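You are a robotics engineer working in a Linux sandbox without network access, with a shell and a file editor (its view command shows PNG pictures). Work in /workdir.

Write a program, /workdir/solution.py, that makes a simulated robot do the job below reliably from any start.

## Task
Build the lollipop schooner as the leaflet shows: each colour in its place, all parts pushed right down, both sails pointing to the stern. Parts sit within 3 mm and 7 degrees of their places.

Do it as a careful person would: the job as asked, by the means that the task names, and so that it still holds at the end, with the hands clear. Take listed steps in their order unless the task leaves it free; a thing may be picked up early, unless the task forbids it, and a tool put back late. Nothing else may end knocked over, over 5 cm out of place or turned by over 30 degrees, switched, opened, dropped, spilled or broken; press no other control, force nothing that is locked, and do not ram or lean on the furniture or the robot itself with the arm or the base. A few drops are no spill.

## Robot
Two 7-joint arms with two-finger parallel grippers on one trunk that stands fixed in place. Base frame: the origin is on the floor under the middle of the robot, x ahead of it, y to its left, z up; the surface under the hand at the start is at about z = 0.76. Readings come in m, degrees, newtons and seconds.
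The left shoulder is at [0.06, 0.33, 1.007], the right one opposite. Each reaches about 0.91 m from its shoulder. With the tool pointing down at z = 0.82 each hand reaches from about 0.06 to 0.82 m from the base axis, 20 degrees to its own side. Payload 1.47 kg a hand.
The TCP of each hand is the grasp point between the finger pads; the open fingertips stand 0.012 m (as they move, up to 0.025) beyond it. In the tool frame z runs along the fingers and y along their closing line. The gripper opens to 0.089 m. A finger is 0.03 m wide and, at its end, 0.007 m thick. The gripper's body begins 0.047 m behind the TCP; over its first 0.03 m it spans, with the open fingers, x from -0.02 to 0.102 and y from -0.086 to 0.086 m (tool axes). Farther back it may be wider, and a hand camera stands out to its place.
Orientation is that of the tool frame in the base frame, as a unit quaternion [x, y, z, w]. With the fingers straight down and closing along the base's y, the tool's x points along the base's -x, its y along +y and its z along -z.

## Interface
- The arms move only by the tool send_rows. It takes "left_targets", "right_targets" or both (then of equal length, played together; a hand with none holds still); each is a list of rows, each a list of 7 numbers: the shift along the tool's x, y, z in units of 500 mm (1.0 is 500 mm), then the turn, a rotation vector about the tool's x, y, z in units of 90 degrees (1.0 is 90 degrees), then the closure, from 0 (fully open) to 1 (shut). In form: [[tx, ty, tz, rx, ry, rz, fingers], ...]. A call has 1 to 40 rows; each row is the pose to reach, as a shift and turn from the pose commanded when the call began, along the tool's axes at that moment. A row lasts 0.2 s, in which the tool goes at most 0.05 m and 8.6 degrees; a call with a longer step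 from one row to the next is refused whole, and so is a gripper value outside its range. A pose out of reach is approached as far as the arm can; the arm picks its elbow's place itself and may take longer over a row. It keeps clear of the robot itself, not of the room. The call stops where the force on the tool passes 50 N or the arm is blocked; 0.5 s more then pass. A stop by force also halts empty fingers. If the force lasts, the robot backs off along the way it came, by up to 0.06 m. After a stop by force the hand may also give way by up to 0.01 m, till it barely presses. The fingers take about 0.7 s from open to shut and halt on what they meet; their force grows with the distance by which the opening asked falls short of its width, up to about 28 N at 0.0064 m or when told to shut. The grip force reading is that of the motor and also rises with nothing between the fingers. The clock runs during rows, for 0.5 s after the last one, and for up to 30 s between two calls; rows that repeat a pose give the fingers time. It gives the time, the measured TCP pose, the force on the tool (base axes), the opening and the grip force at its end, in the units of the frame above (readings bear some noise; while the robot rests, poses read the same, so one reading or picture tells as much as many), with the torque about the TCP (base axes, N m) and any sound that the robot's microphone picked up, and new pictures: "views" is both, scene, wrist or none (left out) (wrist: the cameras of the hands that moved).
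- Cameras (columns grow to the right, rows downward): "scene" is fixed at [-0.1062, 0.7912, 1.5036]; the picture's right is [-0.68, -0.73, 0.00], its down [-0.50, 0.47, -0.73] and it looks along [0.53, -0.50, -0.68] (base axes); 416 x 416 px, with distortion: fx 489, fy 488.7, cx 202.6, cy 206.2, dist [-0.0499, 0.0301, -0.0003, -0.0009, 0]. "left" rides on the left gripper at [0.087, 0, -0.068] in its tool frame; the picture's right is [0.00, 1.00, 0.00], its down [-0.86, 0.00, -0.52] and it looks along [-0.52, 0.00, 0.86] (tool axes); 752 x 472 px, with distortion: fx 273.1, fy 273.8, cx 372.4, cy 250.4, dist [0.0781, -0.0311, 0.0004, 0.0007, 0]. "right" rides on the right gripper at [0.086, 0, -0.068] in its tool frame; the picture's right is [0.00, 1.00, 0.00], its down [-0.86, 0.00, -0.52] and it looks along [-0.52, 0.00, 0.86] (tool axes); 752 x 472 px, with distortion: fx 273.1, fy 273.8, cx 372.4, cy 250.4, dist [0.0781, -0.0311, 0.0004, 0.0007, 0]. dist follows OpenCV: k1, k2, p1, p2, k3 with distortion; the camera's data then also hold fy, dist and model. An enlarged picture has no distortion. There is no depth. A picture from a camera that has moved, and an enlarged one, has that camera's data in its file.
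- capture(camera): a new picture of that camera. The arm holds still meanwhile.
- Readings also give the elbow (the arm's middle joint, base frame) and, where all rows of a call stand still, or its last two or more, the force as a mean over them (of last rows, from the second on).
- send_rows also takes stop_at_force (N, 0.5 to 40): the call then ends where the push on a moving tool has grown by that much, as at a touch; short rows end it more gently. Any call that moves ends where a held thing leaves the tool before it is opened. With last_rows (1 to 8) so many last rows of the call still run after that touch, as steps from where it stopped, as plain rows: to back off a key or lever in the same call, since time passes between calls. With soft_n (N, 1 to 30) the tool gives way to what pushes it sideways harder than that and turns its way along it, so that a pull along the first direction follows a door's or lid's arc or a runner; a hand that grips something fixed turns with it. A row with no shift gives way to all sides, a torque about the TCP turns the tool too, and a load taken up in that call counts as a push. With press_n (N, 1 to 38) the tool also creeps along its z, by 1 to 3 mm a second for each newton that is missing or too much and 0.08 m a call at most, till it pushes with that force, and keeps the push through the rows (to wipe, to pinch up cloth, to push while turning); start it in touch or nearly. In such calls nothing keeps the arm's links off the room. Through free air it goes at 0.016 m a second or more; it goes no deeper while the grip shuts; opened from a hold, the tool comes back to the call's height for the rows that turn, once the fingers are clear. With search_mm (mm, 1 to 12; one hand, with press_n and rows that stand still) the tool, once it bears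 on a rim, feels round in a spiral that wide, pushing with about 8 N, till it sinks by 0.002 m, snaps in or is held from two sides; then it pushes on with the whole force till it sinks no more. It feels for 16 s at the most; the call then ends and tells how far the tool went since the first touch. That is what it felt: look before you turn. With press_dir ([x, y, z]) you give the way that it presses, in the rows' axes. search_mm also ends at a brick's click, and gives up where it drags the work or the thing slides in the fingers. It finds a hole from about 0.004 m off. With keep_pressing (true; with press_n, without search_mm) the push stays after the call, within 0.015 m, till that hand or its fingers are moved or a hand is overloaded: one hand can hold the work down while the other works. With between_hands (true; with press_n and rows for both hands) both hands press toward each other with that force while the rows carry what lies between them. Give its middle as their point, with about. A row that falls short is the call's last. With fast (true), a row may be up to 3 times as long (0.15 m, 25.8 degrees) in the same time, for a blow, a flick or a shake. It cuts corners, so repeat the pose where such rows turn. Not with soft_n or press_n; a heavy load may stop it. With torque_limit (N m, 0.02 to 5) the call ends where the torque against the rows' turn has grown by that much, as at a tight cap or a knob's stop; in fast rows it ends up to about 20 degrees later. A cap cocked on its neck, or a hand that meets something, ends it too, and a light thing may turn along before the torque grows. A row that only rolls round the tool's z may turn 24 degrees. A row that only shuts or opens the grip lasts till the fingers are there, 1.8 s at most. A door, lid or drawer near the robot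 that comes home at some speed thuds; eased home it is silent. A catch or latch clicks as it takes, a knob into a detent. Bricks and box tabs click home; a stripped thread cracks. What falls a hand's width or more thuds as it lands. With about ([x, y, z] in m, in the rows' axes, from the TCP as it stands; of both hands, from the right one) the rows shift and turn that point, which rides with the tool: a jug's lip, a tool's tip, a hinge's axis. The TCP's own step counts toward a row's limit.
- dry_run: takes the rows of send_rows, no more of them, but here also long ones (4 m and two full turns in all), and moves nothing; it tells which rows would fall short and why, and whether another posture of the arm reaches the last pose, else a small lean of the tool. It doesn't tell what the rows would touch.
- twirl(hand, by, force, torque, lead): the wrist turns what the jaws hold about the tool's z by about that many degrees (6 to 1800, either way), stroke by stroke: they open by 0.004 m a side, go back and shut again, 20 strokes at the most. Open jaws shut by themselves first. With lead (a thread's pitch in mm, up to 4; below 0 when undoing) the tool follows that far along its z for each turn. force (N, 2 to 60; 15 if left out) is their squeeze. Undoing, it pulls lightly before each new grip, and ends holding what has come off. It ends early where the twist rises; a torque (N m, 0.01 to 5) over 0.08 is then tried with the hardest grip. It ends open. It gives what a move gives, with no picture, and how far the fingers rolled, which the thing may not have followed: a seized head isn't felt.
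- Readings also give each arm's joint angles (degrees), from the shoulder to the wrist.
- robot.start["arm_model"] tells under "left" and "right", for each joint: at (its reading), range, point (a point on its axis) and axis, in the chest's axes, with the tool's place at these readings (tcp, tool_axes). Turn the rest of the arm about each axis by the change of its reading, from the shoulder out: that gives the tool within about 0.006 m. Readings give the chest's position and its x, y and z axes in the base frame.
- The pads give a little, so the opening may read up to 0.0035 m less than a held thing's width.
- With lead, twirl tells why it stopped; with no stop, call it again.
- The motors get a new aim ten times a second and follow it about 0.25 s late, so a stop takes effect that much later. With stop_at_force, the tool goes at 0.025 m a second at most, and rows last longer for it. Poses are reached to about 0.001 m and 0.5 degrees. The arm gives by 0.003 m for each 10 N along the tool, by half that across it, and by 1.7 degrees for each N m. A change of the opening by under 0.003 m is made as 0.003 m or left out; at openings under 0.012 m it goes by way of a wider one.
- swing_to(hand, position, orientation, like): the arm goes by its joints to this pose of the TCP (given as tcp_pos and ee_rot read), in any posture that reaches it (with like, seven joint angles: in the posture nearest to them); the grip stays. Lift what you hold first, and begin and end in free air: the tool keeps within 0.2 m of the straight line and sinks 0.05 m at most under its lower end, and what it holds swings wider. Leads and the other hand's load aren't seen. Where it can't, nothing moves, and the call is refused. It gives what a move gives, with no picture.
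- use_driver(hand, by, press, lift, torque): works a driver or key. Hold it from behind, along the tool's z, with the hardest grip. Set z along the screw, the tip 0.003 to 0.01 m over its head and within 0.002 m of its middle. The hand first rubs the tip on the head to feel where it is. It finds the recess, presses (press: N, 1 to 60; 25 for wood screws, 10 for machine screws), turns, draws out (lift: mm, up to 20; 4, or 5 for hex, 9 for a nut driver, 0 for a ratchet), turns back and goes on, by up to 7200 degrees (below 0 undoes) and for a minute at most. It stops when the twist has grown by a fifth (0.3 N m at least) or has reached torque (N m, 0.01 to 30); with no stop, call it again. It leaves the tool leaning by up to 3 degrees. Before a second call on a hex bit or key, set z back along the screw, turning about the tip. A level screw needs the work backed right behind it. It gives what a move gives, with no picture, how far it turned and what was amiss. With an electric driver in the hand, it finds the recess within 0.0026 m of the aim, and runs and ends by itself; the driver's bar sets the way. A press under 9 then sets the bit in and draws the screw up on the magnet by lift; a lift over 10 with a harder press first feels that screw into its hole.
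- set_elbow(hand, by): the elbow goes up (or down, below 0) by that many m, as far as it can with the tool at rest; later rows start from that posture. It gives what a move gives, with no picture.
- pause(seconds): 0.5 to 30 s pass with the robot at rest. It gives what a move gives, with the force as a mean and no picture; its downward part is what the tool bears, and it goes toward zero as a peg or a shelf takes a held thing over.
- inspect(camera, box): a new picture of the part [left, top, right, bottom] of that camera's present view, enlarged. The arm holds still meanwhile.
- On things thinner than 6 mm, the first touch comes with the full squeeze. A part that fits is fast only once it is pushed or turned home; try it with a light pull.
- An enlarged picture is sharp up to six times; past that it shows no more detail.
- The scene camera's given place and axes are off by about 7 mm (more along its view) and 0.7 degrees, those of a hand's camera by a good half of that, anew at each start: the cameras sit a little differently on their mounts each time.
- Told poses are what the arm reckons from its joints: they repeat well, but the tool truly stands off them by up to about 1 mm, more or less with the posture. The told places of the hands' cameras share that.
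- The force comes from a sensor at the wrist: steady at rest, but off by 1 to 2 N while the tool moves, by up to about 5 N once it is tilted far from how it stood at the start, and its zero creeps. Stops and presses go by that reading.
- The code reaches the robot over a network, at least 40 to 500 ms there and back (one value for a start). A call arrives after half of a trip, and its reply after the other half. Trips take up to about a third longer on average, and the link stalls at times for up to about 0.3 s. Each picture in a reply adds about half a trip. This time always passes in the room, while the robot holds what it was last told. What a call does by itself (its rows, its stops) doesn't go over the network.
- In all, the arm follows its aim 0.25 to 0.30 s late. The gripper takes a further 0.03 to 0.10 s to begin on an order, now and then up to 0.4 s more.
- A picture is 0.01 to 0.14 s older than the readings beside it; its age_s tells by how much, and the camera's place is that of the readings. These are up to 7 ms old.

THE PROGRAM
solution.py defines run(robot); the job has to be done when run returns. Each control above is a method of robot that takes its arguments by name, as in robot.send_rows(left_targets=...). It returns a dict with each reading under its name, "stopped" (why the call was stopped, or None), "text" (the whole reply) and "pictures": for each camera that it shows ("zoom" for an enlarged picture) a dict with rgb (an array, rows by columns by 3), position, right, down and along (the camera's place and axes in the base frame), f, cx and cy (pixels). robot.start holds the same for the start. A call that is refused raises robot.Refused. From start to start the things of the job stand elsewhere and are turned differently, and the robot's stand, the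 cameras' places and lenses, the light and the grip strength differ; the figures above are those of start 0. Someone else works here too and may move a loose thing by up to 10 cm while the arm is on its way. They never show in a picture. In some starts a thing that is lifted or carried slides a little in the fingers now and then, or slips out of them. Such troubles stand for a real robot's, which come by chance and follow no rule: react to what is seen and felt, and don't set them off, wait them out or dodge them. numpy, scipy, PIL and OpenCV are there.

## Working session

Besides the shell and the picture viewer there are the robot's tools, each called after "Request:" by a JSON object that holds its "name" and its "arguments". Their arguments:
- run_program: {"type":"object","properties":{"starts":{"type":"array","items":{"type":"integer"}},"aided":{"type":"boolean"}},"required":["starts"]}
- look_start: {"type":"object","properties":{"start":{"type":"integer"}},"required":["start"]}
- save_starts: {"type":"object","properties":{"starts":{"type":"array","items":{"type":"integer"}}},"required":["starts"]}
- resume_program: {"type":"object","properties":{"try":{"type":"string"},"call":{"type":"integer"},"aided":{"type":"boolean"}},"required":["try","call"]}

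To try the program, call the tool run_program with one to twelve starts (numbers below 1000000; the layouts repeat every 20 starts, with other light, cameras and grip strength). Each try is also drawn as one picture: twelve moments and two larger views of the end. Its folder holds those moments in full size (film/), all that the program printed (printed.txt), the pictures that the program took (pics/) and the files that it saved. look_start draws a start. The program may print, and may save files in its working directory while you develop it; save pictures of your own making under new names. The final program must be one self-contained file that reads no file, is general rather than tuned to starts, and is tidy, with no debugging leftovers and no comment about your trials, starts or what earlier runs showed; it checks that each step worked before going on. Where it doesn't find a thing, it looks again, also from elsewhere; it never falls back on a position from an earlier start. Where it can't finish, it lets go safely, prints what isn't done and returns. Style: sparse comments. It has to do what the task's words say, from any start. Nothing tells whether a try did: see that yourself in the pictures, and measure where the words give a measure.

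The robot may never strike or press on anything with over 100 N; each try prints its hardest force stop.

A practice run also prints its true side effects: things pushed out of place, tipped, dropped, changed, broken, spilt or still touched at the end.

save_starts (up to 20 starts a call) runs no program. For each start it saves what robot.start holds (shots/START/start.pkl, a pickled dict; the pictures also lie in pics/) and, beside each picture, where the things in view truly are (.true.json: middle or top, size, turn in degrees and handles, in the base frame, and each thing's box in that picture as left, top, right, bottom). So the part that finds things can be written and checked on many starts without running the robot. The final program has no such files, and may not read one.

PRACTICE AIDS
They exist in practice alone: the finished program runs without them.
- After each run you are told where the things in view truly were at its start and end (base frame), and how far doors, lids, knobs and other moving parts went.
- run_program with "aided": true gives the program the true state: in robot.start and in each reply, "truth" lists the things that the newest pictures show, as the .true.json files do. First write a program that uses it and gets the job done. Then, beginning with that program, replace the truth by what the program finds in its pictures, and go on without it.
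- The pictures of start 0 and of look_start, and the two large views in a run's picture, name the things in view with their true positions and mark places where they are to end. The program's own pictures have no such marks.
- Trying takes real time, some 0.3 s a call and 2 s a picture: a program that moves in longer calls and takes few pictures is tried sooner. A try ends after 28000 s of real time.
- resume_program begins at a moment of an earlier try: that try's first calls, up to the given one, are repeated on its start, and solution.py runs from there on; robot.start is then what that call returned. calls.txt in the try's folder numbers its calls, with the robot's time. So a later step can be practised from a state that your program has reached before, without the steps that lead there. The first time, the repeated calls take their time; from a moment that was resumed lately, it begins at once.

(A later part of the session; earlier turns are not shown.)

```bash
cd /workdir; cat src/d_vision.py src/g_find.py src/h_search.py
```

```text
# ---------------------------------------------------------------- pictures

# Colour; then, in hundredths, a weight and the means, spreads and correlations of log(R/G), log(B/G) and log(brightness).
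PALETTE = [
    (RED, 47, 113, -18, 539, 28, 8, 15, -60, -37, 17), (RED, 33, 147, -26, 511, 14, 13, 23, 35, -26, -10),
    (RED, 19, 118, -35, 484, 24, 18, 34, 0, -15, 12), (TEAL, 67, -99, 5, 487, 26, 6, 26, -47, -10, -4),
    (TEAL, 25, -88, 5, 544, 28, 6, 13, -40, -1, -9), (TEAL, 7, -57, -8, 429, 23, 11, 29, -72, -4, 9),
    (YELLOW, 40, 36, -140, 530, 9, 32, 16, -55, -51, 4), (YELLOW, 39, 47, -128, 480, 9, 34, 25, -47, -43, 3),
    (YELLOW, 21, 10, -97, 554, 11, 49, 6, -77, -32, 19), (BLUE, 54, -55, 38, 506, 14, 8, 25, -68, 14, -41),
    (BLUE, 25, -53, 22, 556, 15, 13, 6, -70, 6, -14), (BLUE, 21, -29, 28, 429, 19, 14, 34, -89, -22, 21),
    (WHITE, 67, 6, -7, 545, 6, 7, 13, -71, -57, 54), (WHITE, 25, 12, -13, 510, 6, 7, 20, -57, -10, 10),
    (WHITE, 9, 24, -27, 469, 8, 10, 25, -63, -7, 7), (BROWN, 67, 64, -66, 483, 10, 16, 36, -50, -62, 2),
    (BROWN, 28, 42, -32, 494, 17, 15, 35, -90, -66, 51), (BROWN, 5, 28, -59, 555, 14, 17, 6, -77, -19, 3),
    (WOOD, 70, 29, -52, 524, 6, 9, 19, -73, -35, 22), (WOOD, 25, 13, -38, 551, 9, 12, 8, -74, -39, 25),
    (WOOD, 5, 34, -48, 439, 14, 22, 31, -87, 36, -48), (NAVY, 55, 5, 24, 437, 15, 25, 60, -86, -77, 60),
    (NAVY, 26, 36, -18, 432, 8, 9, 32, -25, -68, -2), (NAVY, 19, -40, 73, 442, 16, 7, 14, -84, -43, 37),
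    (DARK, 55, 11, -8, 380, 7, 7, 72, -34, -20, -19), (DARK, 31, 50, -70, 384, 9, 17, 36, -51, -48, 2),
    (DARK, 13, 43, 1, 281, 36, 39, 37, -66, 26, -13), (CLOTH, 86, -108, 64, 480, 16, 6, 27, -17, -24, -36),
    (CLOTH, 11, -102, 57, 531, 15, 9, 14, -11, 15, -43), (CLOTH, 3, -15, 23, 437, 28, 30, 75, -87, 53, -70)]


def colour_table():
    """For each RGB cell, how likely each colour is."""
    c = np.log(np.indices((64, 64, 64)).reshape(3, -1).T * 4 + 8.0)
    features = np.column_stack([c[:, 0] - c[:, 1], c[:, 2] - c[:, 1], c.max(1)])
    table = np.zeros((len(c), CLOTH + 1), np.float32)
    table[:, ANY] = 0.01
    for colour, *numbers in PALETTE:
        weight, mean, sigma, (xy, xz, yz) = np.split(np.array(numbers) / 100, [1, 4, 7])
        C = np.array([[1, xy, xz], [xy, 1, yz], [xz, yz, 1]]) * np.outer(sigma, sigma) * 1.2
        d = features - mean
        table[:, colour] += weight * (1 + (d @ inv(C) * d).sum(1) / 8) ** -5.5 / np.sqrt(np.linalg.det(C)) / 16
    return table / table.sum(1, keepdims=True)


COLOURS = colour_table()


def camera_pose(picture):
    axes = np.column_stack([picture['right'], picture['down'], picture['along']])
    return pose(picture['position'], Rotation.from_matrix(axes).as_matrix())


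def lens_of(picture):
    """Camera matrix and distortion."""
    f, fy = picture['f'], picture.get('fy', picture['f'])
    K = np.array([[f, 0, picture['cx'] - 0.5], [0, fy, picture['cy'] - 0.5], [0, 0, 1]])
    return K, np.array(picture.get('dist', np.zeros(5)), float)


def sample(image, uv):
    shape, count = uv.shape[:-1], uv.size // 2
    uv = np.resize(uv.astype(np.float32), (count // 1000 + 1, 1000, 2))
    values = cv2.remap(image, uv, None, cv2.INTER_LINEAR, borderMode=cv2.BORDER_REPLICATE)
    return values.reshape(-1, *image.shape[2:])[:count].reshape(shape + image.shape[2:])


class Camera:
    """A pinhole camera that sees a little less than the real one, and the robot's parts before it."""

    def __init__(self, picture, T, hands=()):
        self.T, self.hands = T, list(hands)
        K, dist = lens_of(picture)
        self.f, self.centre = K.diagonal()[:2] * (1.05 if dist.any() else 1), K[:2, 2]
        self.size = np.array(np.shape(picture['rgb'])[1::-1])

    @property
    def eye(self):
        return self.T[:3, 3]

    def project(self, points):
        """Pixels of world points, and their depths."""
        v = (points - self.eye) @ self.T[:3, :3]
        return v[..., :2] / np.maximum(v[..., 2:], 1e-3) * self.f + self.centre, v[..., 2]

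    def rays(self, uv):
        p = (np.reshape(uv, (-1, 2)) - self.centre) / self.f
        return unit(np.column_stack([p, np.ones(len(p))])) @ self.T[:3, :3].T

    def inside(self, uv, margin=2):
        return ((uv > margin) & (uv < self.size - 1 - margin)).all(-1)

    def cast(self, rays, things):
        """Distance, colour and index of the thing that each ray meets."""
        far, colour, which = np.full(len(rays), 9.0), np.zeros(len(rays), int), np.full(len(rays), -1)
        for i, thing in enumerate(list(things) + self.hands):
            which[thing.cast(self.eye, rays, far, colour)] = i
        return far, colour, which

    def sees(self, points, things, margin=25):
        """Which of the points are in the picture and not hidden."""
        uv, depth = self.project(points)
        far = self.cast(unit(points - self.eye), things)[0]
        return self.inside(uv, margin) & (depth > 0.04) & (far > norm(points - self.eye, axis=1) - 2 * MM)


class View(Camera):
    def __init__(self, picture, T, hands, arm):
        super().__init__(picture, T, hands)
        self.arm = arm
        K, dist = lens_of(picture)
        plain = np.vstack([np.column_stack([np.diag(self.f), self.centre]), Z])
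        maps = cv2.initUndistortRectifyMap(K, dist, None, plain, self.size.tolist(), cv2.CV_32FC1)
        rgb = cv2.remap(np.asarray(picture['rgb'], np.float32), *maps, cv2.INTER_CUBIC, borderMode=cv2.BORDER_REPLICATE)
        self.rgb = cv2.GaussianBlur(rgb, (0, 0), 0.6)

    def cells(self, rgb):
        """Rows of COLOURS, once the camera's colour cast is taken out."""
        c = np.clip(np.maximum(rgb * self.arm.balance, 4 * rgb - 765), 0, 255).astype(np.int32) >> 2
        return (c[..., 0] << 12) + (c[..., 1] << 6) + c[..., 2]


def outline(thing, view, scene, count=260):
    """The thing's visible colour edges: points in its frame, picture normals and the colours either side."""
    E = thing.shape.edges
    to_eye = unit(apply(inv(thing.T), view.eye) - E[:, :3])
    a, b = (E[:, 6:9] * to_eye).sum(1), (E[:, 9:] * to_eye).sum(1)
    E = E[np.maximum(a, b) > 0]
    a, b = a[np.maximum(a, b) > 0], b[np.maximum(a, b) > 0]
    E = E[(a * b < 0) | ((E[:, 6:9] * E[:, 9:]).sum(1) < 0.6)]
    points = apply(thing.T, E[:, :3])
    uv, depth = view.project(points)
    along = view.project(points + 1e-4 * E[:, 3:6] @ thing.T[:3, :3].T)[0] - uv
    ok = view.inside(uv, 4) & (depth > 0.02)
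    if not ok.any():
        return np.zeros((0, 3)), np.zeros((0, 2)), np.zeros((0, 2), int)
    E, points, uv, normal = E[ok], points[ok], uv[ok], unit(along[ok])[:, ::-1] * [1, -1]
    k = thin_out(uv, 2.0)
    E, points, uv, normal = E[k], points[k], uv[k], normal[k]
    reach = norm(points - view.eye, axis=1)
    things = [thing] + [t for t in scene if t is not thing]
    offsets = np.array([-1.6, -0.4, 0.4, 1.6])[:, None, None]
    far, colour, which = (v.reshape(4, -1) for v in view.cast(view.rays(uv + offsets * normal), things))
    own = (which == 0) & (np.abs(far - reach) < 0.004)
    hidden = (which > 0) & (far < reach - 0.001)
    ok = ((own[1] | own[2]) & ~hidden.any(0) & (colour[1] != colour[2])
          & (colour[0] == colour[1]) & (colour[2] == colour[3]))
    k = np.flatnonzero(ok)
    k = k[np.unique(np.linspace(0, len(k) - 1, min(count, len(k))).astype(int))]
    return E[k, :3], normal[k], colour[1:3, k].T


def edge_candidates(view, uv, normal, colours, reach):
    """For each search line, the offsets (px) and merits of the three likeliest edges."""
    s = np.arange(-reach - 3, reach + 4)
    line = uv[:, None] + s[None, :, None] * normal[:, None]
    side = normal[:, None, ::-1] * [1, -1]
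    rgb = (sample(view.rgb, line) + sample(view.rgb, line + side) + sample(view.rgb, line - side)) / 3
    slope = norm(rgb[:, 2:] - rgb[:, :-2], axis=2)
    before, here, after = slope[:, 1:-3], slope[:, 2:-2], slope[:, 3:-1]
    offset = s[3:-3] + np.clip(0.5 * (after - before) / np.maximum(2 * here - before - after, 1e-3), -0.5, 0.5)
    cells = view.cells(rgb)
    A, B = (COLOURS[cells, colours[:, k, None]] * (colours[:, k, None] != ANY) for k in (0, 1))

    def match(mine, theirs, known, a, b):
        mine, theirs = np.maximum(mine[:, a], mine[:, b]), np.minimum(theirs[:, a], theirs[:, b])
        return 0.1 + 0.9 * np.maximum(mine, (1 - theirs) * np.where(known, 0.35, 1)[:, None])

    merit = match(A, B, colours[:, 0] != ANY, np.s_[:-6], np.s_[1:-5]) * match(B, A, colours[:, 1] != ANY, np.s_[6:], np.s_[5:-1])
    contrast = here / (rgb[:, 3:-3].max(2) + 40)
    merit *= (here >= before) * (here > after) * contrast ** 2 / (contrast ** 2 + 0.1 ** 2) * view.inside(line[:, 3:-3])
    best = np.argsort(-merit, axis=1)[:, :3]
    return np.take_along_axis(offset, best, 1), np.take_along_axis(merit, best, 1)


def spread(shift, degrees, axes=np.eye(3), lever=(0, 0, 0)):
    """Information matrix of a pose known to `shift` mm and `degrees` in these axes, at `lever` from its middle."""
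    sigma = np.r_[np.broadcast_to(shift, 3) * MM, np.radians(np.broadcast_to(degrees, 3))]
    A = np.eye(6)
    A[:3, 3:] = np.cross(lever, np.eye(3))
    A = np.kron(np.eye(2), axes[:3, :3].T) @ A
    return A.T @ np.diag(sigma ** -2.0) @ A


def fit(priors, views, scene, ranges=(4, 2, 1), mounts=None, steady=False):
    """Moves the things (keys of `priors`) till their edges meet those in the views.

    Unless `steady`, all views but the first may shift a little as well. So may the cameras on the arms in `mounts`.
    Sets each thing's support and covariance.
    """
    things, arms = list(priors), list(mounts or {})
    loose = [] if steady else list(views[1:])
    movers = things + loose
    slack = [spread(0.6, 0.08) if view.arm is views[0].arm else spread(1.5, 0.2) for view in loose]
    prior = block_diag(*priors.values(), *slack, *[mounts[arm] for arm in arms])
    scene = things + [t for t in scene if t not in priors]
    total = np.zeros(len(prior))
    for span in ranges:
        rows = [(np.zeros((1, len(prior))), np.zeros((1, 3)), np.zeros((1, 3)), np.ones(1), np.full(1, -1))]
        for (v, view), (i, thing) in itertools.product(enumerate(views), enumerate(things)):
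            points, normal, colours = outline(thing, view, scene)
            if len(points) < 6:
                continue
            points = apply(thing.T, points)
            uv, depth = view.project(points)
            g = np.stack([((view.project(points + 1e-4 * e)[0] - uv) * normal).sum(1) / 1e-4 for e in np.eye(3)], 1)
            J = np.zeros((len(points), len(prior) // 6, 6))
            J[:, i] = np.hstack([g, np.cross(points - thing.middle, g)])
            own = -np.hstack([g, np.cross(points - view.eye, g)])
            if view in loose:
                J[:, len(things) + v - 1] = own
            if view.arm in arms:
                J[:, len(movers) + arms.index(view.arm)] = own @ np.kron(np.eye(2), view.T[:3, :3])
            reach = int(np.clip(span * MM * view.f[0] / np.median(depth), 3, 45))
            offsets, merits = edge_candidates(view, uv, normal, colours, reach)
            rows.append((J.reshape(len(J), -1), offsets, merits, np.full(len(J), reach), np.full(len(J), i)))
        J, offsets, merits, reach, owner = (np.concatenate(c) for c in zip(*rows))
        step = np.zeros(len(prior))
        for share in (0.6, 0.6, 0.45, 0.3, 0.3, 0.2, 0.15, 0.1):
            sigma = np.maximum(share * reach, 0.9)
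            w = merits * np.exp(-0.5 * ((offsets - (J @ step)[:, None]) / sigma[:, None]) ** 2)
            held = w.sum(1) / (w.sum(1) + 0.12)
            aim = (w * offsets).sum(1) / (w.sum(1) + 1e-9)
            weight = held / (4 * sigma)
            H = J.T @ (J * weight[:, None]) + prior
            step = np.linalg.solve(H, J.T @ (weight * aim) - prior @ total)
        total += step
        steps = [twist(s) for s in step.reshape(-1, 6)]
        for mover, D in zip(movers, steps):
            mover.T = about(mover.middle if mover in things else mover.eye, D) @ mover.T
        for arm, D in zip(arms, steps[len(movers):]):
            arm.mount = arm.mount @ D
            for view in views:
                view.T = view.T @ D if view.arm is arm else view.T
    covariance = inv(H)
    for i, thing in enumerate(things):
        thing.lines = int((owner == i).sum())
        thing.support = held[owner == i].sum() / max(thing.lines, 1)
        thing.covariance = covariance[6 * i:6 * i + 6, 6 * i:6 * i + 6]


# ---------------------------------------------------------------- finding the hull, the boards and the clutter

def plan_points(z):
    xy = CORNER + CELL * (np.indices(GRID).transpose(1, 2, 0) + 0.5)
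    return np.dstack([xy, np.full(GRID, z)])


def plan_colours(view, z, things=()):
    """How likely each colour is over the plan at height z; all zero where the view doesn't show it."""
    points = plan_points(z)
    seen = view.sees(points.reshape(-1, 3), things, 2).reshape(GRID)
    seen = cv2.erode(seen.astype(np.uint8), np.ones((3, 3)))
    return COLOURS[view.cells(sample(view.rgb, view.project(points)[0]))] * seen[..., None]


def front_edge(views, table):
    cloth = np.max([plan_colours(v, table)[..., [CLOTH, BLUE]].sum(2) for v in views], 0) > 0.5
    cloth = cv2.morphologyEx(cloth.astype(np.uint8), cv2.MORPH_OPEN, np.ones((3, 3)))
    return CORNER[0] + CELL * np.median(cloth.argmax(0)[cloth.any(0)])


def match_outline(views, kind, z, front, taken):
    """The level pose at which the thing's wooden top best stands out from the cloth, and how well (0 to 1)."""
    colours = np.array([plan_colours(v, z) for v in views])
    colours = colours.sum(0) / np.maximum(colours.sum((0, 3)), 0.5)[..., None]
    wood, cloth = colours[..., [WOOD, BROWN]].sum(2), colours[..., [CLOTH, BLUE, NAVY]].sum(2)
    points = plan_points(z)
    wood[points[..., 0] < front - 0.015] = 0
    for thing in taken:
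        wood[thing.distance(plan_points(thing.T[2, 3]), 0.01) < 0.004] = 0
    image = np.pad(wood - cloth, 50).astype(np.float32)
    corners, best = SHAPES[kind].pieces[0].corners, (-np.inf,)
    for degrees in range(0, 360 if kind == 'hull' else 180, 3):
        polygon = cv2.convexHull((apply(turn(Z, degrees), corners)[:, 1::-1] * 16 / CELL + 800).astype(np.int32))
        top = cv2.fillConvexPoly(np.zeros((101, 101), np.float32), polygon, 1, shift=4)
        rim, around = top - cv2.erode(top, np.ones((11, 11))), cv2.dilate(top, np.ones((9, 9))) - top
        template = 0.25 * top / top.sum() + 0.35 * rim / rim.sum() - 0.4 * around / around.sum()
        _, score, _, (j, i) = cv2.minMaxLoc(cv2.matchTemplate(image, template, cv2.TM_CCORR))
        best = max(best, (score, i, j, degrees))
    score, i, j, degrees = best
    return pose(points[i, j]) @ turn(Z, degrees), score


def balance_colours(arm, views, things):
    """Sets the gains that give the wood its usual colour in this arm's pictures."""
    ratios = []
    for view in (v for v in views if v.arm is arm):
        uv = np.mgrid[3:view.size[0]:6, 3:view.size[1]:6].reshape(2, -1).T
        rgb = sample(view.rgb, uv[view.cast(view.rays(uv), things)[1] == WOOD]) + 1
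        ratios += list((rgb / rgb[:, 1:2])[rgb.max(1) < 235])
    if len(ratios) > 100:
        arm.balance = (np.array([1.33, 1, 0.59]) / np.median(ratios, 0)).astype(np.float32)


def map_clutter(room, views):
    """Clutter is whatever covers the cloth, apart from the things of the job and specks."""
    def disc(radius):
        return cv2.getStructuringElement(cv2.MORPH_ELLIPSE, (2 * radius + 1,) * 2)

    points = plan_points(room.table)
    free = np.max([plan_colours(v, room.table, room.things)[..., [CLOTH, BLUE]].sum(2) for v in views], 0) > 0.7
    near = np.min([thing.distance(points + 0.004 * Z, 0.05) for thing in room.things], 0)
    free = cv2.morphologyEx((free | (near < 0.014) | (points[..., 0] < room.front + 0.02)).astype(np.uint8), cv2.MORPH_OPEN, disc(2))
    labels = cv2.connectedComponents(free, connectivity=4)[1]
    clutter = cv2.morphologyEx((labels != labels[0, 0]).astype(np.uint8), cv2.MORPH_OPEN, disc(5))
    room.inside = CELL * (cv2.distanceTransform(clutter, cv2.DIST_L2, 5) - cv2.distanceTransform(1 - clutter, cv2.DIST_L2, 5))


# ---------------------------------------------------------------- finding parts

KEY_COLOURS = {'rudder': RED, 'cabin': BROWN, 'lifebuoy': RED, 'mast': BROWN, 'red lollipop': RED, 'teal lollipop': TEAL,
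               'white sail': WHITE, 'red sail': RED, 'blue pennant': BLUE, 'yellow pennant': YELLOW}
MATCH = 2.8
WAYS = np.array([level(137.5 * k, np.degrees(np.arcsin(k / 75 - 0.993))) for k in range(150)])


class Evidence:
    """What a view says for or against each colour, over and above the things known so far."""

    def __init__(self, view, room, things, corners):
        self.view = view
        uv, depth = view.project(corners)
        low, high = np.clip([uv.min(0), uv.max(0)], [[0, 0], [8, 8]], [view.size - 9, view.size - 1])
        step = max(1.0, 0.5 * MM * view.f[0] / max(depth.mean(), 0.05))
        self.shape = ((high - low)[::-1] / step / 2).astype(int).clip(2) * 2
        self.per_mm = view.f[0] * MM / max(depth.mean(), 0.05) / step
        uv = low + step * np.indices(self.shape)[::-1].transpose(1, 2, 0)
        self.K = np.vstack([np.column_stack([np.diag(view.f), view.centre - low]) / step + 0.5 * np.outer([1, 1], Z), Z])
        rgb = sample(cv2.GaussianBlur(view.rgb, (0, 0), 0.4 * step), uv)
        self.chance, self.glare = COLOURS[view.cells(rgb)], rgb.min(2) > 215
        self.rays = view.rays(uv[::2, ::2] + step / 2)
        self.far = (room.table - view.eye[2]) / np.minimum(self.rays[:, 2], -1e-3)
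        spot = view.eye + self.rays * self.far[:, None]
        self.colour = np.where((room.depth(spot) > -0.004) | (spot[:, 0] < room.front), ANY, CLOTH)
        self.add(list(things) + view.hands)

    def add(self, things):
        def spread_out(values):
            return values.reshape(self.shape // 2).repeat(2, 0).repeat(2, 1)

        for thing in things:
            thing.cast(self.view.eye, self.rays, self.far, self.colour)
        self.depth = spread_out(self.far * (self.rays @ self.view.T[:3, 2])).astype(np.float32)
        colour = spread_out(self.colour)
        self.expected = np.where(colour == ANY, 0.4, np.take_along_axis(self.chance, colour[..., None], 2)[..., 0])

    def maps(self, colours, blur, size):
        """Evidence for each colour; patches wider than `size` don't count."""
        maps, window = [], np.ones((int(size / MM * self.per_mm) | 1,) * 2, np.uint8)
        for colour in colours:
            chance = np.ascontiguousarray(self.chance[..., colour])
            wide = cv2.morphologyEx(cv2.blur(cv2.dilate(chance, None), (5, 5)), cv2.MORPH_OPEN, window)
            ratio = (0.03 + 0.95 * chance) / (0.06 + 0.95 * np.maximum(self.expected, wide))
            maps.append(cv2.GaussianBlur(np.log(np.maximum(ratio, 0.7 * self.glare)), (0, 0), blur * self.per_mm))
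        return np.array(maps, np.float32)

    def read(self, maps, layers, poses, points):
        """The maps' values at the points under each pose, and whether they are seen."""
        M = (self.K @ (inv(self.view.T) @ poses)[:, :3]).astype(np.float32)
        x, y, z = (M[:, :, :3] @ points.T.astype(np.float32) + M[:, :, 3:]).transpose(1, 0, 2)
        z = np.maximum(z, 0.01)
        x, y = x / z, y / z
        seen = (x >= 0) & (y >= 0) & (x < self.shape[1]) & (y < self.shape[0])
        pixel = (y.astype(np.int32) * self.shape[1] + x.astype(np.int32)) * seen
        seen &= z < self.depth.ravel()[pixel] + 2 * MM
        return maps.ravel()[pixel + layers * self.depth.size] * seen, seen


@functools.cache
class Model:
    """What the search needs to know of a kind of part: spots on its surface, and how it tends to lie."""

    def __init__(self, kind):
        self.shape = shape = SHAPES[kind]
        skin = RNG.permutation(shape.skin[shape.skin[:, 6] != ANY])
        self.area, skin = len(skin) * (shape.grain / MM) ** 2, skin[:400]
        gaps, order = np.ones(len(skin)), []
        for _ in skin:
            order.append(gaps.argmax())
            gaps = np.minimum(gaps, norm((skin - skin[order[-1]])[:, :6] * np.repeat([1, 2 * MM], 3), axis=1))
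        self.skin = skin = skin[order]
        self.bare = np.empty((len(WAYS), len(skin)), np.float32)
        for k, way in enumerate(WAYS):
            far = norm(skin[:, :3] - way, axis=1) - 1.5 * MM
            self.bare[k] = ~shape.cast(way, unit(skin[:, :3] - way), far, np.zeros(len(skin), int))
        self.centre = np.average([p.middle for p in shape.pieces], 0, [p.hull.volume for p in shape.pieces])
        planes = ConvexHull(shape.corners - self.centre).equations
        anyhow = Rotation.random(1000, 1)
        downs = anyhow.apply(Z)
        for _ in range(30):
            downs = planes[(downs @ planes[:, :3].T / planes[:, 3]).argmin(1), :3]
        downs[::3] = -Z
        self.downs = np.unique(downs[:45].round(2), axis=0)
        resting = Rotation.from_matrix([aligning(down, -Z)[:3, :3] for down in downs])
        resting = Rotation.from_rotvec(RNG.uniform(0, 2 * np.pi, (1000, 1)) * Z) * resting
        leaning = Rotation.from_rotvec(RNG.normal(0, 0.25, (1000, 3))) * resting
        self.turns = Rotation.concatenate([resting, resting, leaning, anyhow[:500]]).as_matrix()
        self.rim = shape.corners[np.unique((shape.corners @ WAYS[::2].T).argmax(0))]


class Search:
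    """Looks for parts round a place, by trying poses against the colours in several views."""

    def __init__(self, room, views, centre, radius, known, aloft=False):
        self.room, self.views, self.known, self.rejected = room, views, list(known), []
        self.low = np.r_[centre[:2] - radius, centre[2] - radius if aloft else room.table]
        self.high = np.r_[centre[:2] + radius, centre[2] + radius if aloft else room.table + 0.12]
        corners = np.array(box(*zip(self.low - [0.04, 0.04, 0], self.high + [0.04, 0.04, 0.1])))
        self.evidence = [Evidence(view, room, known, corners) for view in views]
        self.base = None if aloft else Relief(room, known, centre, radius + 0.1)

    def scorer(self, kind, blur, count):
        """A function that gives, for poses, the evidence (summed over square millimetres) and the area seen."""
        model = Model(kind)
        skin = model.skin[:count]
        colours, layers = np.unique(skin[:, 6].astype(int), return_inverse=True)
        maps = [e.maps(colours, blur, 1.3 * model.shape.radius) + 0.3 * blur for e in self.evidence]

        def score(poses):
            total, visible = np.zeros(len(poses)), np.zeros(len(poses))
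            for e, m in zip(self.evidence, maps):
                way = np.einsum('nij,ni->nj', poses[:, :3, :3], unit(e.view.eye - apply(poses, [model.centre])[:, 0]))
                facing = np.maximum(way @ skin[:, 3:6].T, 0).astype(np.float32) * model.bare[(way @ WAYS.T).argmax(1), :count]
                values, seen = e.read(m, layers, poses, skin[:, :3])
                total += (facing * values).sum(1)
                visible += (facing * seen).sum(1)
            return total * model.area / len(skin), visible * model.area / len(skin)

        return score

    def strangeness(self, kind, poses):
        """A penalty for poses that are sunk, afloat, unsteady or out of place."""
        if self.base is None:
            return np.zeros(len(poses))
        model = Model(kind)
        over = self.base.height_over(apply(poses, model.rim)).min(1) / MM
        off = np.maximum(self.room.depth(poses[:, :3, 3]), self.room.front - poses[:, 0, 3])
        steady = (-poses[:, 2, :3] @ model.downs.T).max(1)
        return model.area * len(self.views) * (
            np.clip(-over - 2, 0, 10) / 8 + np.clip(over - 3, 0, 20) / 100 + np.clip(off / 0.05 - 0.4, 0, 1)
            + np.minimum(0.1 * np.sqrt(np.abs(1 - steady)), 0.04) + 0.02 * (poses[:, 2, 2] < 0.9))

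    def guesses(self, kind, count):
        model, colour = Model(kind), KEY_COLOURS[kind]
        cell = 0.006 if self.high[0] - self.low[0] > 0.25 else 0.004
        voxels = np.mgrid[tuple(slice(a + 0.004, b, cell) for a, b in zip(self.low, self.high))].reshape(3, -1).T
        heat = sum(e.read(e.maps([colour], 1.5, 1.3 * model.shape.radius), 0, np.eye(4)[None], voxels)[0][0] for e in self.evidence)
        for thing in (t for t in self.rejected if t.kind == kind and t.support < 0.45):
            heat[norm(voxels - thing.middle, axis=1) < 0.06] = 0
        odds = np.maximum(heat - 0.4 * max(heat.max(), 0), 0).astype(float) ** 3 + 1e-12
        spots = voxels[RNG.choice(len(voxels), count, p=odds / odds.sum())]
        anchors = RNG.choice(model.skin[model.skin[:, 6] == colour], count)
        poses = np.tile(np.eye(4), (count, 1, 1))
        poses[:, :3, :3] = RNG.choice(model.turns, count)
        poses[:, :3, 3] = spots - np.einsum('nij,nj->ni', poses[:, :3, :3], anchors[:, :3] - 2 * MM * anchors[:, 3:6])
        poses[:, 2, 3] -= self.base.height_over(apply(poses, model.rim)).min(1) * (RNG.random(count) < 0.8)
        seats = [t.T @ pose(np.array(p) * MM) @ turn(Z, a) for t in self.known for name, p in SEATS.get(t.kind, [])
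                 if name in kind for a in range(0, 360, 10)]
        return np.concatenate([poses, np.reshape(seats, (-1, 4, 4))])

    def best(self, kind, poses):
        """Improves the most promising poses step by step; gives the one that fits best as a thing."""
        model = Model(kind)
        centre, radius = model.centre, model.shape.radius
        probes = centre + radius * np.eye(4, 3)[2 * model.shape.round:]
        for blur, count, stages in ((2, 60, [(160, 3), (90, 2.2)]), (1, 150, [(50, 1.8), (30, 1.3), (16, 1)]),
                                    (0.5, 400, [(10, 0.7), (8, 0.4), (6, 0)])):
            score = self.scorer(kind, blur, count)
            for keep, size in stages:
                total = score(poses)[0] - self.strangeness(kind, poses)
                order = np.argsort(-total)[:40 * keep]
                marks, chosen, free = apply(poses[order], probes), [], np.ones(len(order), bool)
                while free.any() and len(chosen) < keep:
                    chosen.append(free.argmax())
                    free &= norm(marks - marks[chosen[-1]], axis=2).max(1) > (0.09 - 0.02 * size) * radius ** 0.5
                tries = 30 if size else 1
                poses, total = poses[order[chosen]].repeat(tries, 0), total[order[chosen]]
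                steps = RNG.normal(size=(len(poses), 6)) * size * MM * RNG.uniform(0.3, 1.3, (len(poses), 1))
                steps[::tries] = steps[1::2, 2:5] = 0
                arms = poses[:, :3, :3] @ centre
                poses[:, :3, :3] = Rotation.from_rotvec(steps[:, 3:] / (0.4 * radius)).as_matrix() @ poses[:, :3, :3]
                poses[:, :3, 3] += steps[:, :3] + arms - poses[:, :3, :3] @ centre
        things = [Thing(kind, T) for T in poses[total >= total[0] - 0.3 * abs(total[0])]]
        for thing in things:
            fit({thing: spread(2, 8)}, self.views, self.known, (3, 2, 1.5), steady=True)
        poses = np.array([thing.T for thing in things])
        for thing, total, visible, penalty in zip(things, *score(poses), self.strangeness(kind, poses)):
            thing.quality = (total - 0.2 * visible) / MATCH / max(visible, 0.3 * model.area)
            thing.score = max(total - 0.2 * visible - penalty, 0.1 * total) * thing.support ** 3
        return max(things, key=lambda t: t.score)

    def find(self, kinds, hints=()):
        """As many of the listed parts as the views show."""
        missing, found = list(kinds), []
        while missing:
            options = []
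            for kind in sorted(set(missing)):
                former = [t.T for t in hints if t.kind == kind]
                options.append(self.best(kind, np.concatenate([self.guesses(kind, 8000), np.reshape(former, (-1, 4, 4))])))
            options.sort(key=lambda t: -t.score)
            hints, taken = list(hints) + [t for t in options if t.support > 0.45], []
            for thing in options:
                if thing.quality < 0.15 or thing.support < 0.5 or thing.quality + thing.support < 0.85:
                    self.rejected.append(thing)
                    if sum(t.kind == thing.kind for t in self.rejected) > 3 and not taken:
                        missing = [kind for kind in missing if kind != thing.kind]
                elif all(clearance(thing.shape, thing.T[None], [t])[0] > 0.006 for t in taken):
                    taken.append(thing)
                    missing.remove(thing.kind)
            for e in self.evidence:
                e.add(taken)
            found += taken
            self.known += taken
        return found
```

```bash
cd /workdir; cat build.sh pp.sh bb.sh; for f in tools mock plan0 blocked dev_collect; do echo "#### $f"; cat src/$f.py; done; ls; ls data | head -80
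```

```text
#!/bin/bash
# build.sh [extra files]: solution.py from src/[a-y]_*.py
cd /workdir; cat src/[a-y]_*.py "$@" > solution.py; python3 -m py_compile solution.py
export OMP_NUM_THREADS=1 OPENBLAS_NUM_THREADS=1
timeout 570 python3 src/plan0.py $1 > /tmp/d1.txt 2>&1 & timeout 570 python3 src/plan0.py $2 > /tmp/d2.txt 2>&1; wait; cat /tmp/d1.txt /tmp/d2.txt
export OMP_NUM_THREADS=1 OPENBLAS_NUM_THREADS=1
python3 src/blocked.py /tmp/b1.pkl 20 21 22 23 24 25 26 27 28 29 > /tmp/d1.txt & python3 src/blocked.py /tmp/b2.pkl 30 31 32 33 34 35 36 37 38 39 > /tmp/d2.txt; wait; cat /tmp/d1.txt /tmp/d2.txt; python3 - <<'E'
import pickle,sys; sys.path.insert(0,'src'); from sheet import *
a,b=[pickle.load(open(f'/tmp/b{k}.pkl','rb')) for k in (1,2)]
sheet((a[0]+b[0])[::2],7,'v/a.jpg',0.85,(a[1]+b[1])[::2])
E
#### tools
from scipy.optimize import least_squares
import pickle,sys,glob,json,time,os
sys.path.insert(0,'/workdir/src')
from sheet import *
for f in sorted(glob.glob('/workdir/src/[a-y]_*.py')): exec(compile(open(f).read(),f,'exec'))
np.set_printoptions(precision=2,suppress=True,linewidth=200)
def overlay(view,things,scene=None,zoom=1,count=2000,crop=None):
    im=np.clip(view.rgb,0,255).astype('uint8'); im=cv2.resize(im,None,fx=zoom,fy=zoom,interpolation=cv2.INTER_CUBIC) if zoom!=1 else im.copy()
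    U=[]
    for t in things:
        P,n,c=outline(t,view,scene if scene is not None else things,count)
        if not len(P): continue
        uv=(view.project(apply(t.T,P))[0]+0.5)*zoom-0.5; U.append(uv)
        for u in np.round(uv).astype(int): im[max(u[1]-(zoom>2),0):u[1]+1,max(u[0]-(zoom>2),0):u[0]+1]=(0,255,0)
    if crop and U:
        U=np.vstack(U); c=(U.min(0)+U.max(0))/2; return cv2.getRectSubPix(im,crop,(float(round(c[0]))+.5,float(round(c[1]))+.5))
    return im
def wire(im,view,thing,zoom=1,col=(255,0,255)):
    for p in thing.shape.pieces:
        E=p.edges(0.002); E=E[(E[:,6:9]*E[:,9:]).sum(1)<0.6]
        uv=(view.project(apply(thing.T,E[:,:3]))[0]+0.5)*zoom-0.5
        for u in np.round(uv).astype(int):
            if 0<=u[0]<im.shape[1] and 0<=u[1]<im.shape[0]: im[u[1],u[0]]=col
    return im
NAMES={'boat hull':'hull','red rudder':'rudder','white cabin':'cabin','small lifebuoy':'lifebuoy'}
MOUNT0=frame([0.0864,0,-0.0682],[-0.517,0,0.856],[-0.856,0,-0.517])
def load(n): return pickle.load(open(f'/workdir/data/{n}.pkl','rb'))
class FArm:
    def __init__(s,side,m): s.side=side; s.mount=s.told=m; s.balance=np.ones(3,'float32')
def views_of(D,mounts=None):
    arms={}
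    for l in D['log']:
        a=arms.setdefault(l['side'],FArm(l['side'],l['mount']))
        if mounts: a.mount=mounts[l['side']]
    V=[]
    for l in D['log']:
        a=arms[l['side']]; v=View(l['pic'],l['T']@a.mount,[Thing('hand',l['T'],hand_shape(round(l['w'],4)))],a); v.name=l['name']; v.l=l; V.append(v)
    return arms,V
def truth_of(D):
    T={}
    for l in D['log']:
        for t in l['truth']:
            if not any(norm(np.subtract(u['centre'],t['centre']))<0.005 for u in T.get(t['name'],[])): T.setdefault(t['name'],[]).append(t)
    for k,v in D['truth'].items(): T.setdefault(k,v)
    return T
def fixtures(T):
    h=T['boat hull'][0]; out=[Thing('hull',pose(h['centre'][:2]+[0.81])@turn(Z,h['yaw'])@pose([-0.025,0,0]))]
    for k in ('lollipop board','rigging board'):
        b=T[k][0]; out.append(Thing(k,pose(b['centre'][:2]+[0.769])@turn(Z,b['yaw']+90)))
    return out
def cal_views(n):
    C=pickle.load(open('/workdir/data/cal.pkl','rb'))[n]
    D=load(n); arms,V=views_of(D,C['mounts'])
    for v in V: v.T=C['V'].get((v.name,v.arm.side),v.T)
    T=truth_of(D); F=fixtures(T)
    for f,t in zip(F,C['F']): f.T=t
    return V,F,T
#### mock
class Mock:
    class Refused(Exception): pass
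    def __init__(s,n):
        s.start=S=pickle.load(open(f'/workdir/shots/{n}/start.pkl','rb')); S['truth']=[]
        for c in ('scene','left','right'): S['truth']+=json.load(open(f'/workdir/shots/{n}/pics/000_{c}.true.json'))['things']
        s.ch={k:Chain(S['arm_model'][k],pose(S['chest position'],np.array(S['chest axes']).T)) for k in ('left','right')}
        s.q={k:np.radians(S[k+'_joint angles']) for k in s.ch}; s.w={k:0.0888 for k in s.ch}; s.t=0; s.n=0; s.pics=0
    def T(s,k): return s.ch[k].forward(s.q[k])[0][0]
    def reply(s):
        r=dict(stopped=None,text='',time=s.t); s.n+=1
        for k in s.ch:
            T=s.T(k); r.update({k+'_tcp_pos':T[:3,3],k+'_ee_rot':Rotation.from_matrix(T[:3,:3]).as_quat(),k+'_joint angles':np.degrees(s.q[k]),k+'_gripper_width':s.w[k],k+'_ft_force':[0,0,0]})
        return r
    def swing_to(s,hand,position,orientation,like): s.t+=0.8+np.abs(np.radians(like)-s.q[hand]).max(); s.q[hand]=np.radians(like); return s.reply()
    def send_rows(s,left_targets=None,right_targets=None,**kw):
        k,rows=('left',left_targets) if left_targets else ('right',right_targets); T0=s.T(k); assert len(rows)<=40
        for r in rows[len(rows)%3::3]+rows[-1:]:
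            s.q[k]=s.ch[k].track((T0@twist(np.r_[np.array(r[:3])*0.5,np.array(r[3:6])*np.pi/2]))[None],s.q[k][None])[0][0]
        s.w[k]=0.0888*(1-r[6]); s.t+=0.5+0.2*len(rows); return s.reply()
    def capture(s,camera):
        p=dict(s.start['pictures'][camera]); C=s.T(camera)@MOUNT0; s.pics+=1
        p.update(position=C[:3,3],right=C[:3,0],down=C[:3,1],along=C[:3,2]); return dict(pictures={camera:p,'zoom':p},truth=s.start['truth'])
    def inspect(s,camera,box): return s.capture(camera)
#### plan0
# offline planning test over the layouts with true poses
exec(open('/workdir/src/det.py').read().split("if __name__")[0]); exec(open('/workdir/src/mock.py').read())
def scene(n):
    V,F,T,room=setup(n); B=Builder(Mock(n)); B.room.__dict__.update(room.__dict__); B.hull=F[0]; B.boards=F[1:]
    B.room.things+=[Thing(k,P) for k,P,_ in pickle.load(open(f'/workdir/data/det{n}.pkl','rb'))]
    return B
if __name__=='__main__':
  for n in map(int,sys.argv[1:]):
    B=scene(n); s=f'{n}'; t0=time.time()
    for step in STEPS:
        for place in step:
            best=None
            for part in [t for t in B.loose() if t.kind==place.kind]:
                source,c=B.plan(part,place)
                if c: break
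            tl=lambda T: f'{angle(T[:3,2],-Z):.0f}'
            s+=f" {place.kind[:2]+place.kind.split()[-1][0]}:"+(f"{c.arm.side[0].upper()}{c.cost:.1f}"+('H' if len(c.poses)==1 else '') if c else 'NONE')
            if not c:
                p=pinches_of(part.kind); tg=B.place_site(place,part,B.arms,p); G=choose(p,[source],300); K=choose(p,[tg],200)
                cnt=lambda C:[sum(c.arm is a for c in C) for a in B.arms]
                pr=[takers_for(part.kind,inv(part.T)@g.poses[0],g.width,[c for c in K if c.arm is not g.arm]) for g in varied(G)[:30]]
                s+=f"[g{cnt(G)} t{cnt(K)} pairs{sum(len(x)>0 for x in pr)} at{(B.goal(place)[:2,3]*100).astype(int)} yaw{heading(B.hull.T[:,0]):.0f}]"
            part.T=B.goal(place); B.mounted[place]=part
    print(s,round(time.time()-t0),flush=True)
#### blocked
exec(open("/workdir/src/plan0.py").read().split("\nif __name__")[0])
ims=[];lab=[]
for n in map(int,sys.argv[2:]):
    B=scene(n); V=setup(n)[0]
    for kind in dict.fromkeys(p.kind for p in PLACES):
        for part in B.room.find(kind):
            p=pinches_of(kind); S=Site(B.arms,part,part.T,p,LIFT); G=choose(p,[S],10)
            if len(G)<3:
                i,j=np.nonzero(np.isinf(S.extra)); cnt=collections.Counter()
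                for a,b in RNG.permutation(list(zip(i,j)))[:30]:
                    h=hand_shape(round(S.gape(p.widths[a]),4)); Q=S.poses[a,b]
                    if B.room.ground(apply(Q,h.corners)).min()<0.0015: cnt['ground']+=1
                    for t in S.things+[S.part]:
                        if clearance(h,Q[None],[t])[0]<0.0015: cnt[t.kind]+=1
                print(n,kind,len(G),(inv(B.boards[int(part.T[1,3]>B.hull.T[1,3])].T)@part.T)[:3,3]*1e3,np.isfinite(S.rough).sum(),len(i),dict(cnt))
                W=sorted([v for v in V if v.name[:3] in('lol','rig')],key=lambda v:-v.sees(apply(part.T,part.shape.corners[::9])+0.015*Z,B.boards).mean()+norm(v.eye-part.middle))[:2]
                for v in W:
                    z=3*norm(v.eye-part.middle)/0.33; r=cv2.resize(v.rgb.clip(0,255).astype('uint8'),None,fx=z,fy=z); ims.append(cv2.getRectSubPix(r,(260,260),tuple(map(float,v.project(part.middle)[0]*z)))); lab.append(f'{n} {kind}')
        if kind=='mast' or 'sail' in kind or kind in('rudder','cabin','lifebuoy'):
            for t in B.room.find(kind): B.room.things.remove(t)
pickle.dump((ims,lab),open(sys.argv[1],'wb'))
#### dev_collect


import pickle, time
LOG=[]
def shot(arm,name,points=None):
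    robot=arm.robot; got={}
    class Spy:
        def __getattr__(s,k):
            def f(**kw):
                r=getattr(robot,k)(**kw); got.update(r); return r
            return f
    arm.robot=Spy(); v=arm.picture(points); arm.robot=robot
    LOG.append(dict(name=name,side=arm.side,pic=list(got['pictures'].values())[0],T=arm.T,mount=arm.told_mount,w=arm.width,q=arm.q,oq=arm.other.q,ow=arm.other.width,truth=got.get('truth')))
    return got.get('truth')
def run(robot):
    t0=time.time()
    room=Room(); L,R=Arm(robot,'left',room),Arm(robot,'right',room); L.other,R.other=R,L
    seen=list(robot.start['truth'])
    for a in (L,R): a.closure=1-0.014/SPAN; a.line(shifted(a.T,Z*(room.table+0.38-a.T[2,3])),0.045)
    for a,y in ((L,0.42),(R,-0.08)):
        a.travel(a.posture(frame([0.43,y,room.table+0.40],-Z,Y),a.obstacles(),near=a.q)[0])
    for a in (L,R): seen+=shot(a,'over')
    T={}
    for t in seen:
        if not any(u['name']==t['name'] and norm(np.subtract(u['centre'],t['centre']))<0.005 for u in T.get(t['name'],[])): T.setdefault(t['name'],[]).append(t)
    m=max(T['mast'],key=lambda t:t['centre'][1])
    T.setdefault('rigging board',[dict(centre=[m['centre'][0]+0.07,m['centre'][1]-0.02,0.78],yaw=m['yaw'],guess=1)])
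    b=T['rigging board'][0]['centre']; T.setdefault('lollipop board',[dict(centre=[b[0],b[1]-0.63,0.78],yaw=-90,guess=1)])
    T.setdefault('schooner leaflet',[dict(centre=[max(T[k][0]['centre'][0] for k in ('lollipop board','rigging board'))+0.26,b[1]-0.335,0.893])])
    h=T['boat hull'][0]; hull=Thing('hull',pose(h['centre'][:2]+[0.81])@turn(Z,h['yaw'])@pose([-0.025,0,0])); room.things.append(hull)
    B={}
    for k in ('lollipop board','rigging board'):
        b=T[k][0]; B[k]=Thing(k,pose(b['centre'][:2]+[0.769])@turn(Z,b['yaw']+90)); room.things.append(B[k])
        room.things.append(Thing('x',B[k].T,Shape([Piece(box((-140,140),(-150,150),(0,100 if k[0]=='l' else 195)),ANY)],30)))
    foot=T['schooner leaflet'][0]['centre'][0]-0.0965
    room.inside=np.minimum((CORNER[0]+CELL*np.arange(GRID[0])-foot)[:,None]*np.ones(GRID[1]),0.3)
    hid=[t for t in room.things if t.kind!='x']
    for a,k in ((R,'lollipop board'),(L,'rigging board')):
        pts=apply(B[k].T,np.array(box((-110,110),(-125,125),(45,)))*MM)
        for i,(bearing,rise) in enumerate([(180,58),(72,58),(288,58),(0,72)]):
            c=a.look_at(pts,(0.29,0.34,0.4),lambda w:(angle(w,level(bearing,rise))/20)**2,hid); shot(a,f'{k[:3]}{i}')
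        pts=apply(hull.T,np.array(box((-124,174),(-50,50),(0,)))*MM)
        for i,(bearing,rise) in enumerate([(240 if a is R else 120,50),(180,72)]):
            c=a.look_at(pts,(0.27,0.33,0.4),lambda w:(angle(w,level(bearing,rise))/20)**2,hid); shot(a,f'hull{i}',pts)
        for w in (0.07,0.03):
            a.open(w); shot(a,f'fing{w}',apply(a.T,np.array(box((-16,16),(-w*500-14,w*500+14),(-15,26)))*MM))
        if a is R:
            a.open(0.014); c=np.array(T['schooner leaflet'][0]['centre']); pts=c+np.array([[x,y,z] for x,z in ((-0.09,-0.12),(0.09,0.13)) for y in (-0.16,0.16)])
            a.look_at(pts,(0.36,0.42,0.5),lambda w:(angle(w,level(180,45))/20)**2,[]); shot(a,'leaf',pts)
            a.park()
    pickle.dump(dict(log=LOG,truth=T,start={k:v for k,v in robot.start.items() if k!='pictures'}),open('log.pkl','wb'))
    print('real',round(time.time()-t0),'cpu',round(time.process_time()))
__pycache__
bb.sh
build.sh
data
dd.sh
pics
pp.sh
runs
shots
solution.py
src
start0
v
20.pkl
21.pkl
22.pkl
23.pkl
24.pkl
25.pkl
26.pkl
27.pkl
28.pkl
29.pkl
30.pkl
31.pkl
32.pkl
33.pkl
34.pkl
35.pkl
36.pkl
37.pkl
38.pkl
39.pkl
cal.pkl
det20.pkl
det21.pkl
det22.pkl
det23.pkl
det24.pkl
det25.pkl
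det26.pkl
det27.pkl
det28.pkl
det29.pkl
det30.pkl
det31.pkl
det32.pkl
det33.pkl
det34.pkl
det35.pkl
det36.pkl
det37.pkl
det38.pkl
det39.pkl
pix.npy
true20.pkl
true21.pkl
true22.pkl
true23.pkl
true24.pkl
true25.pkl
true26.pkl
true27.pkl
true28.pkl
true29.pkl
true30.pkl
true31.pkl
true32.pkl
true33.pkl
true34.pkl
true35.pkl
true36.pkl
true37.pkl
true38.pkl
true39.pkl
```

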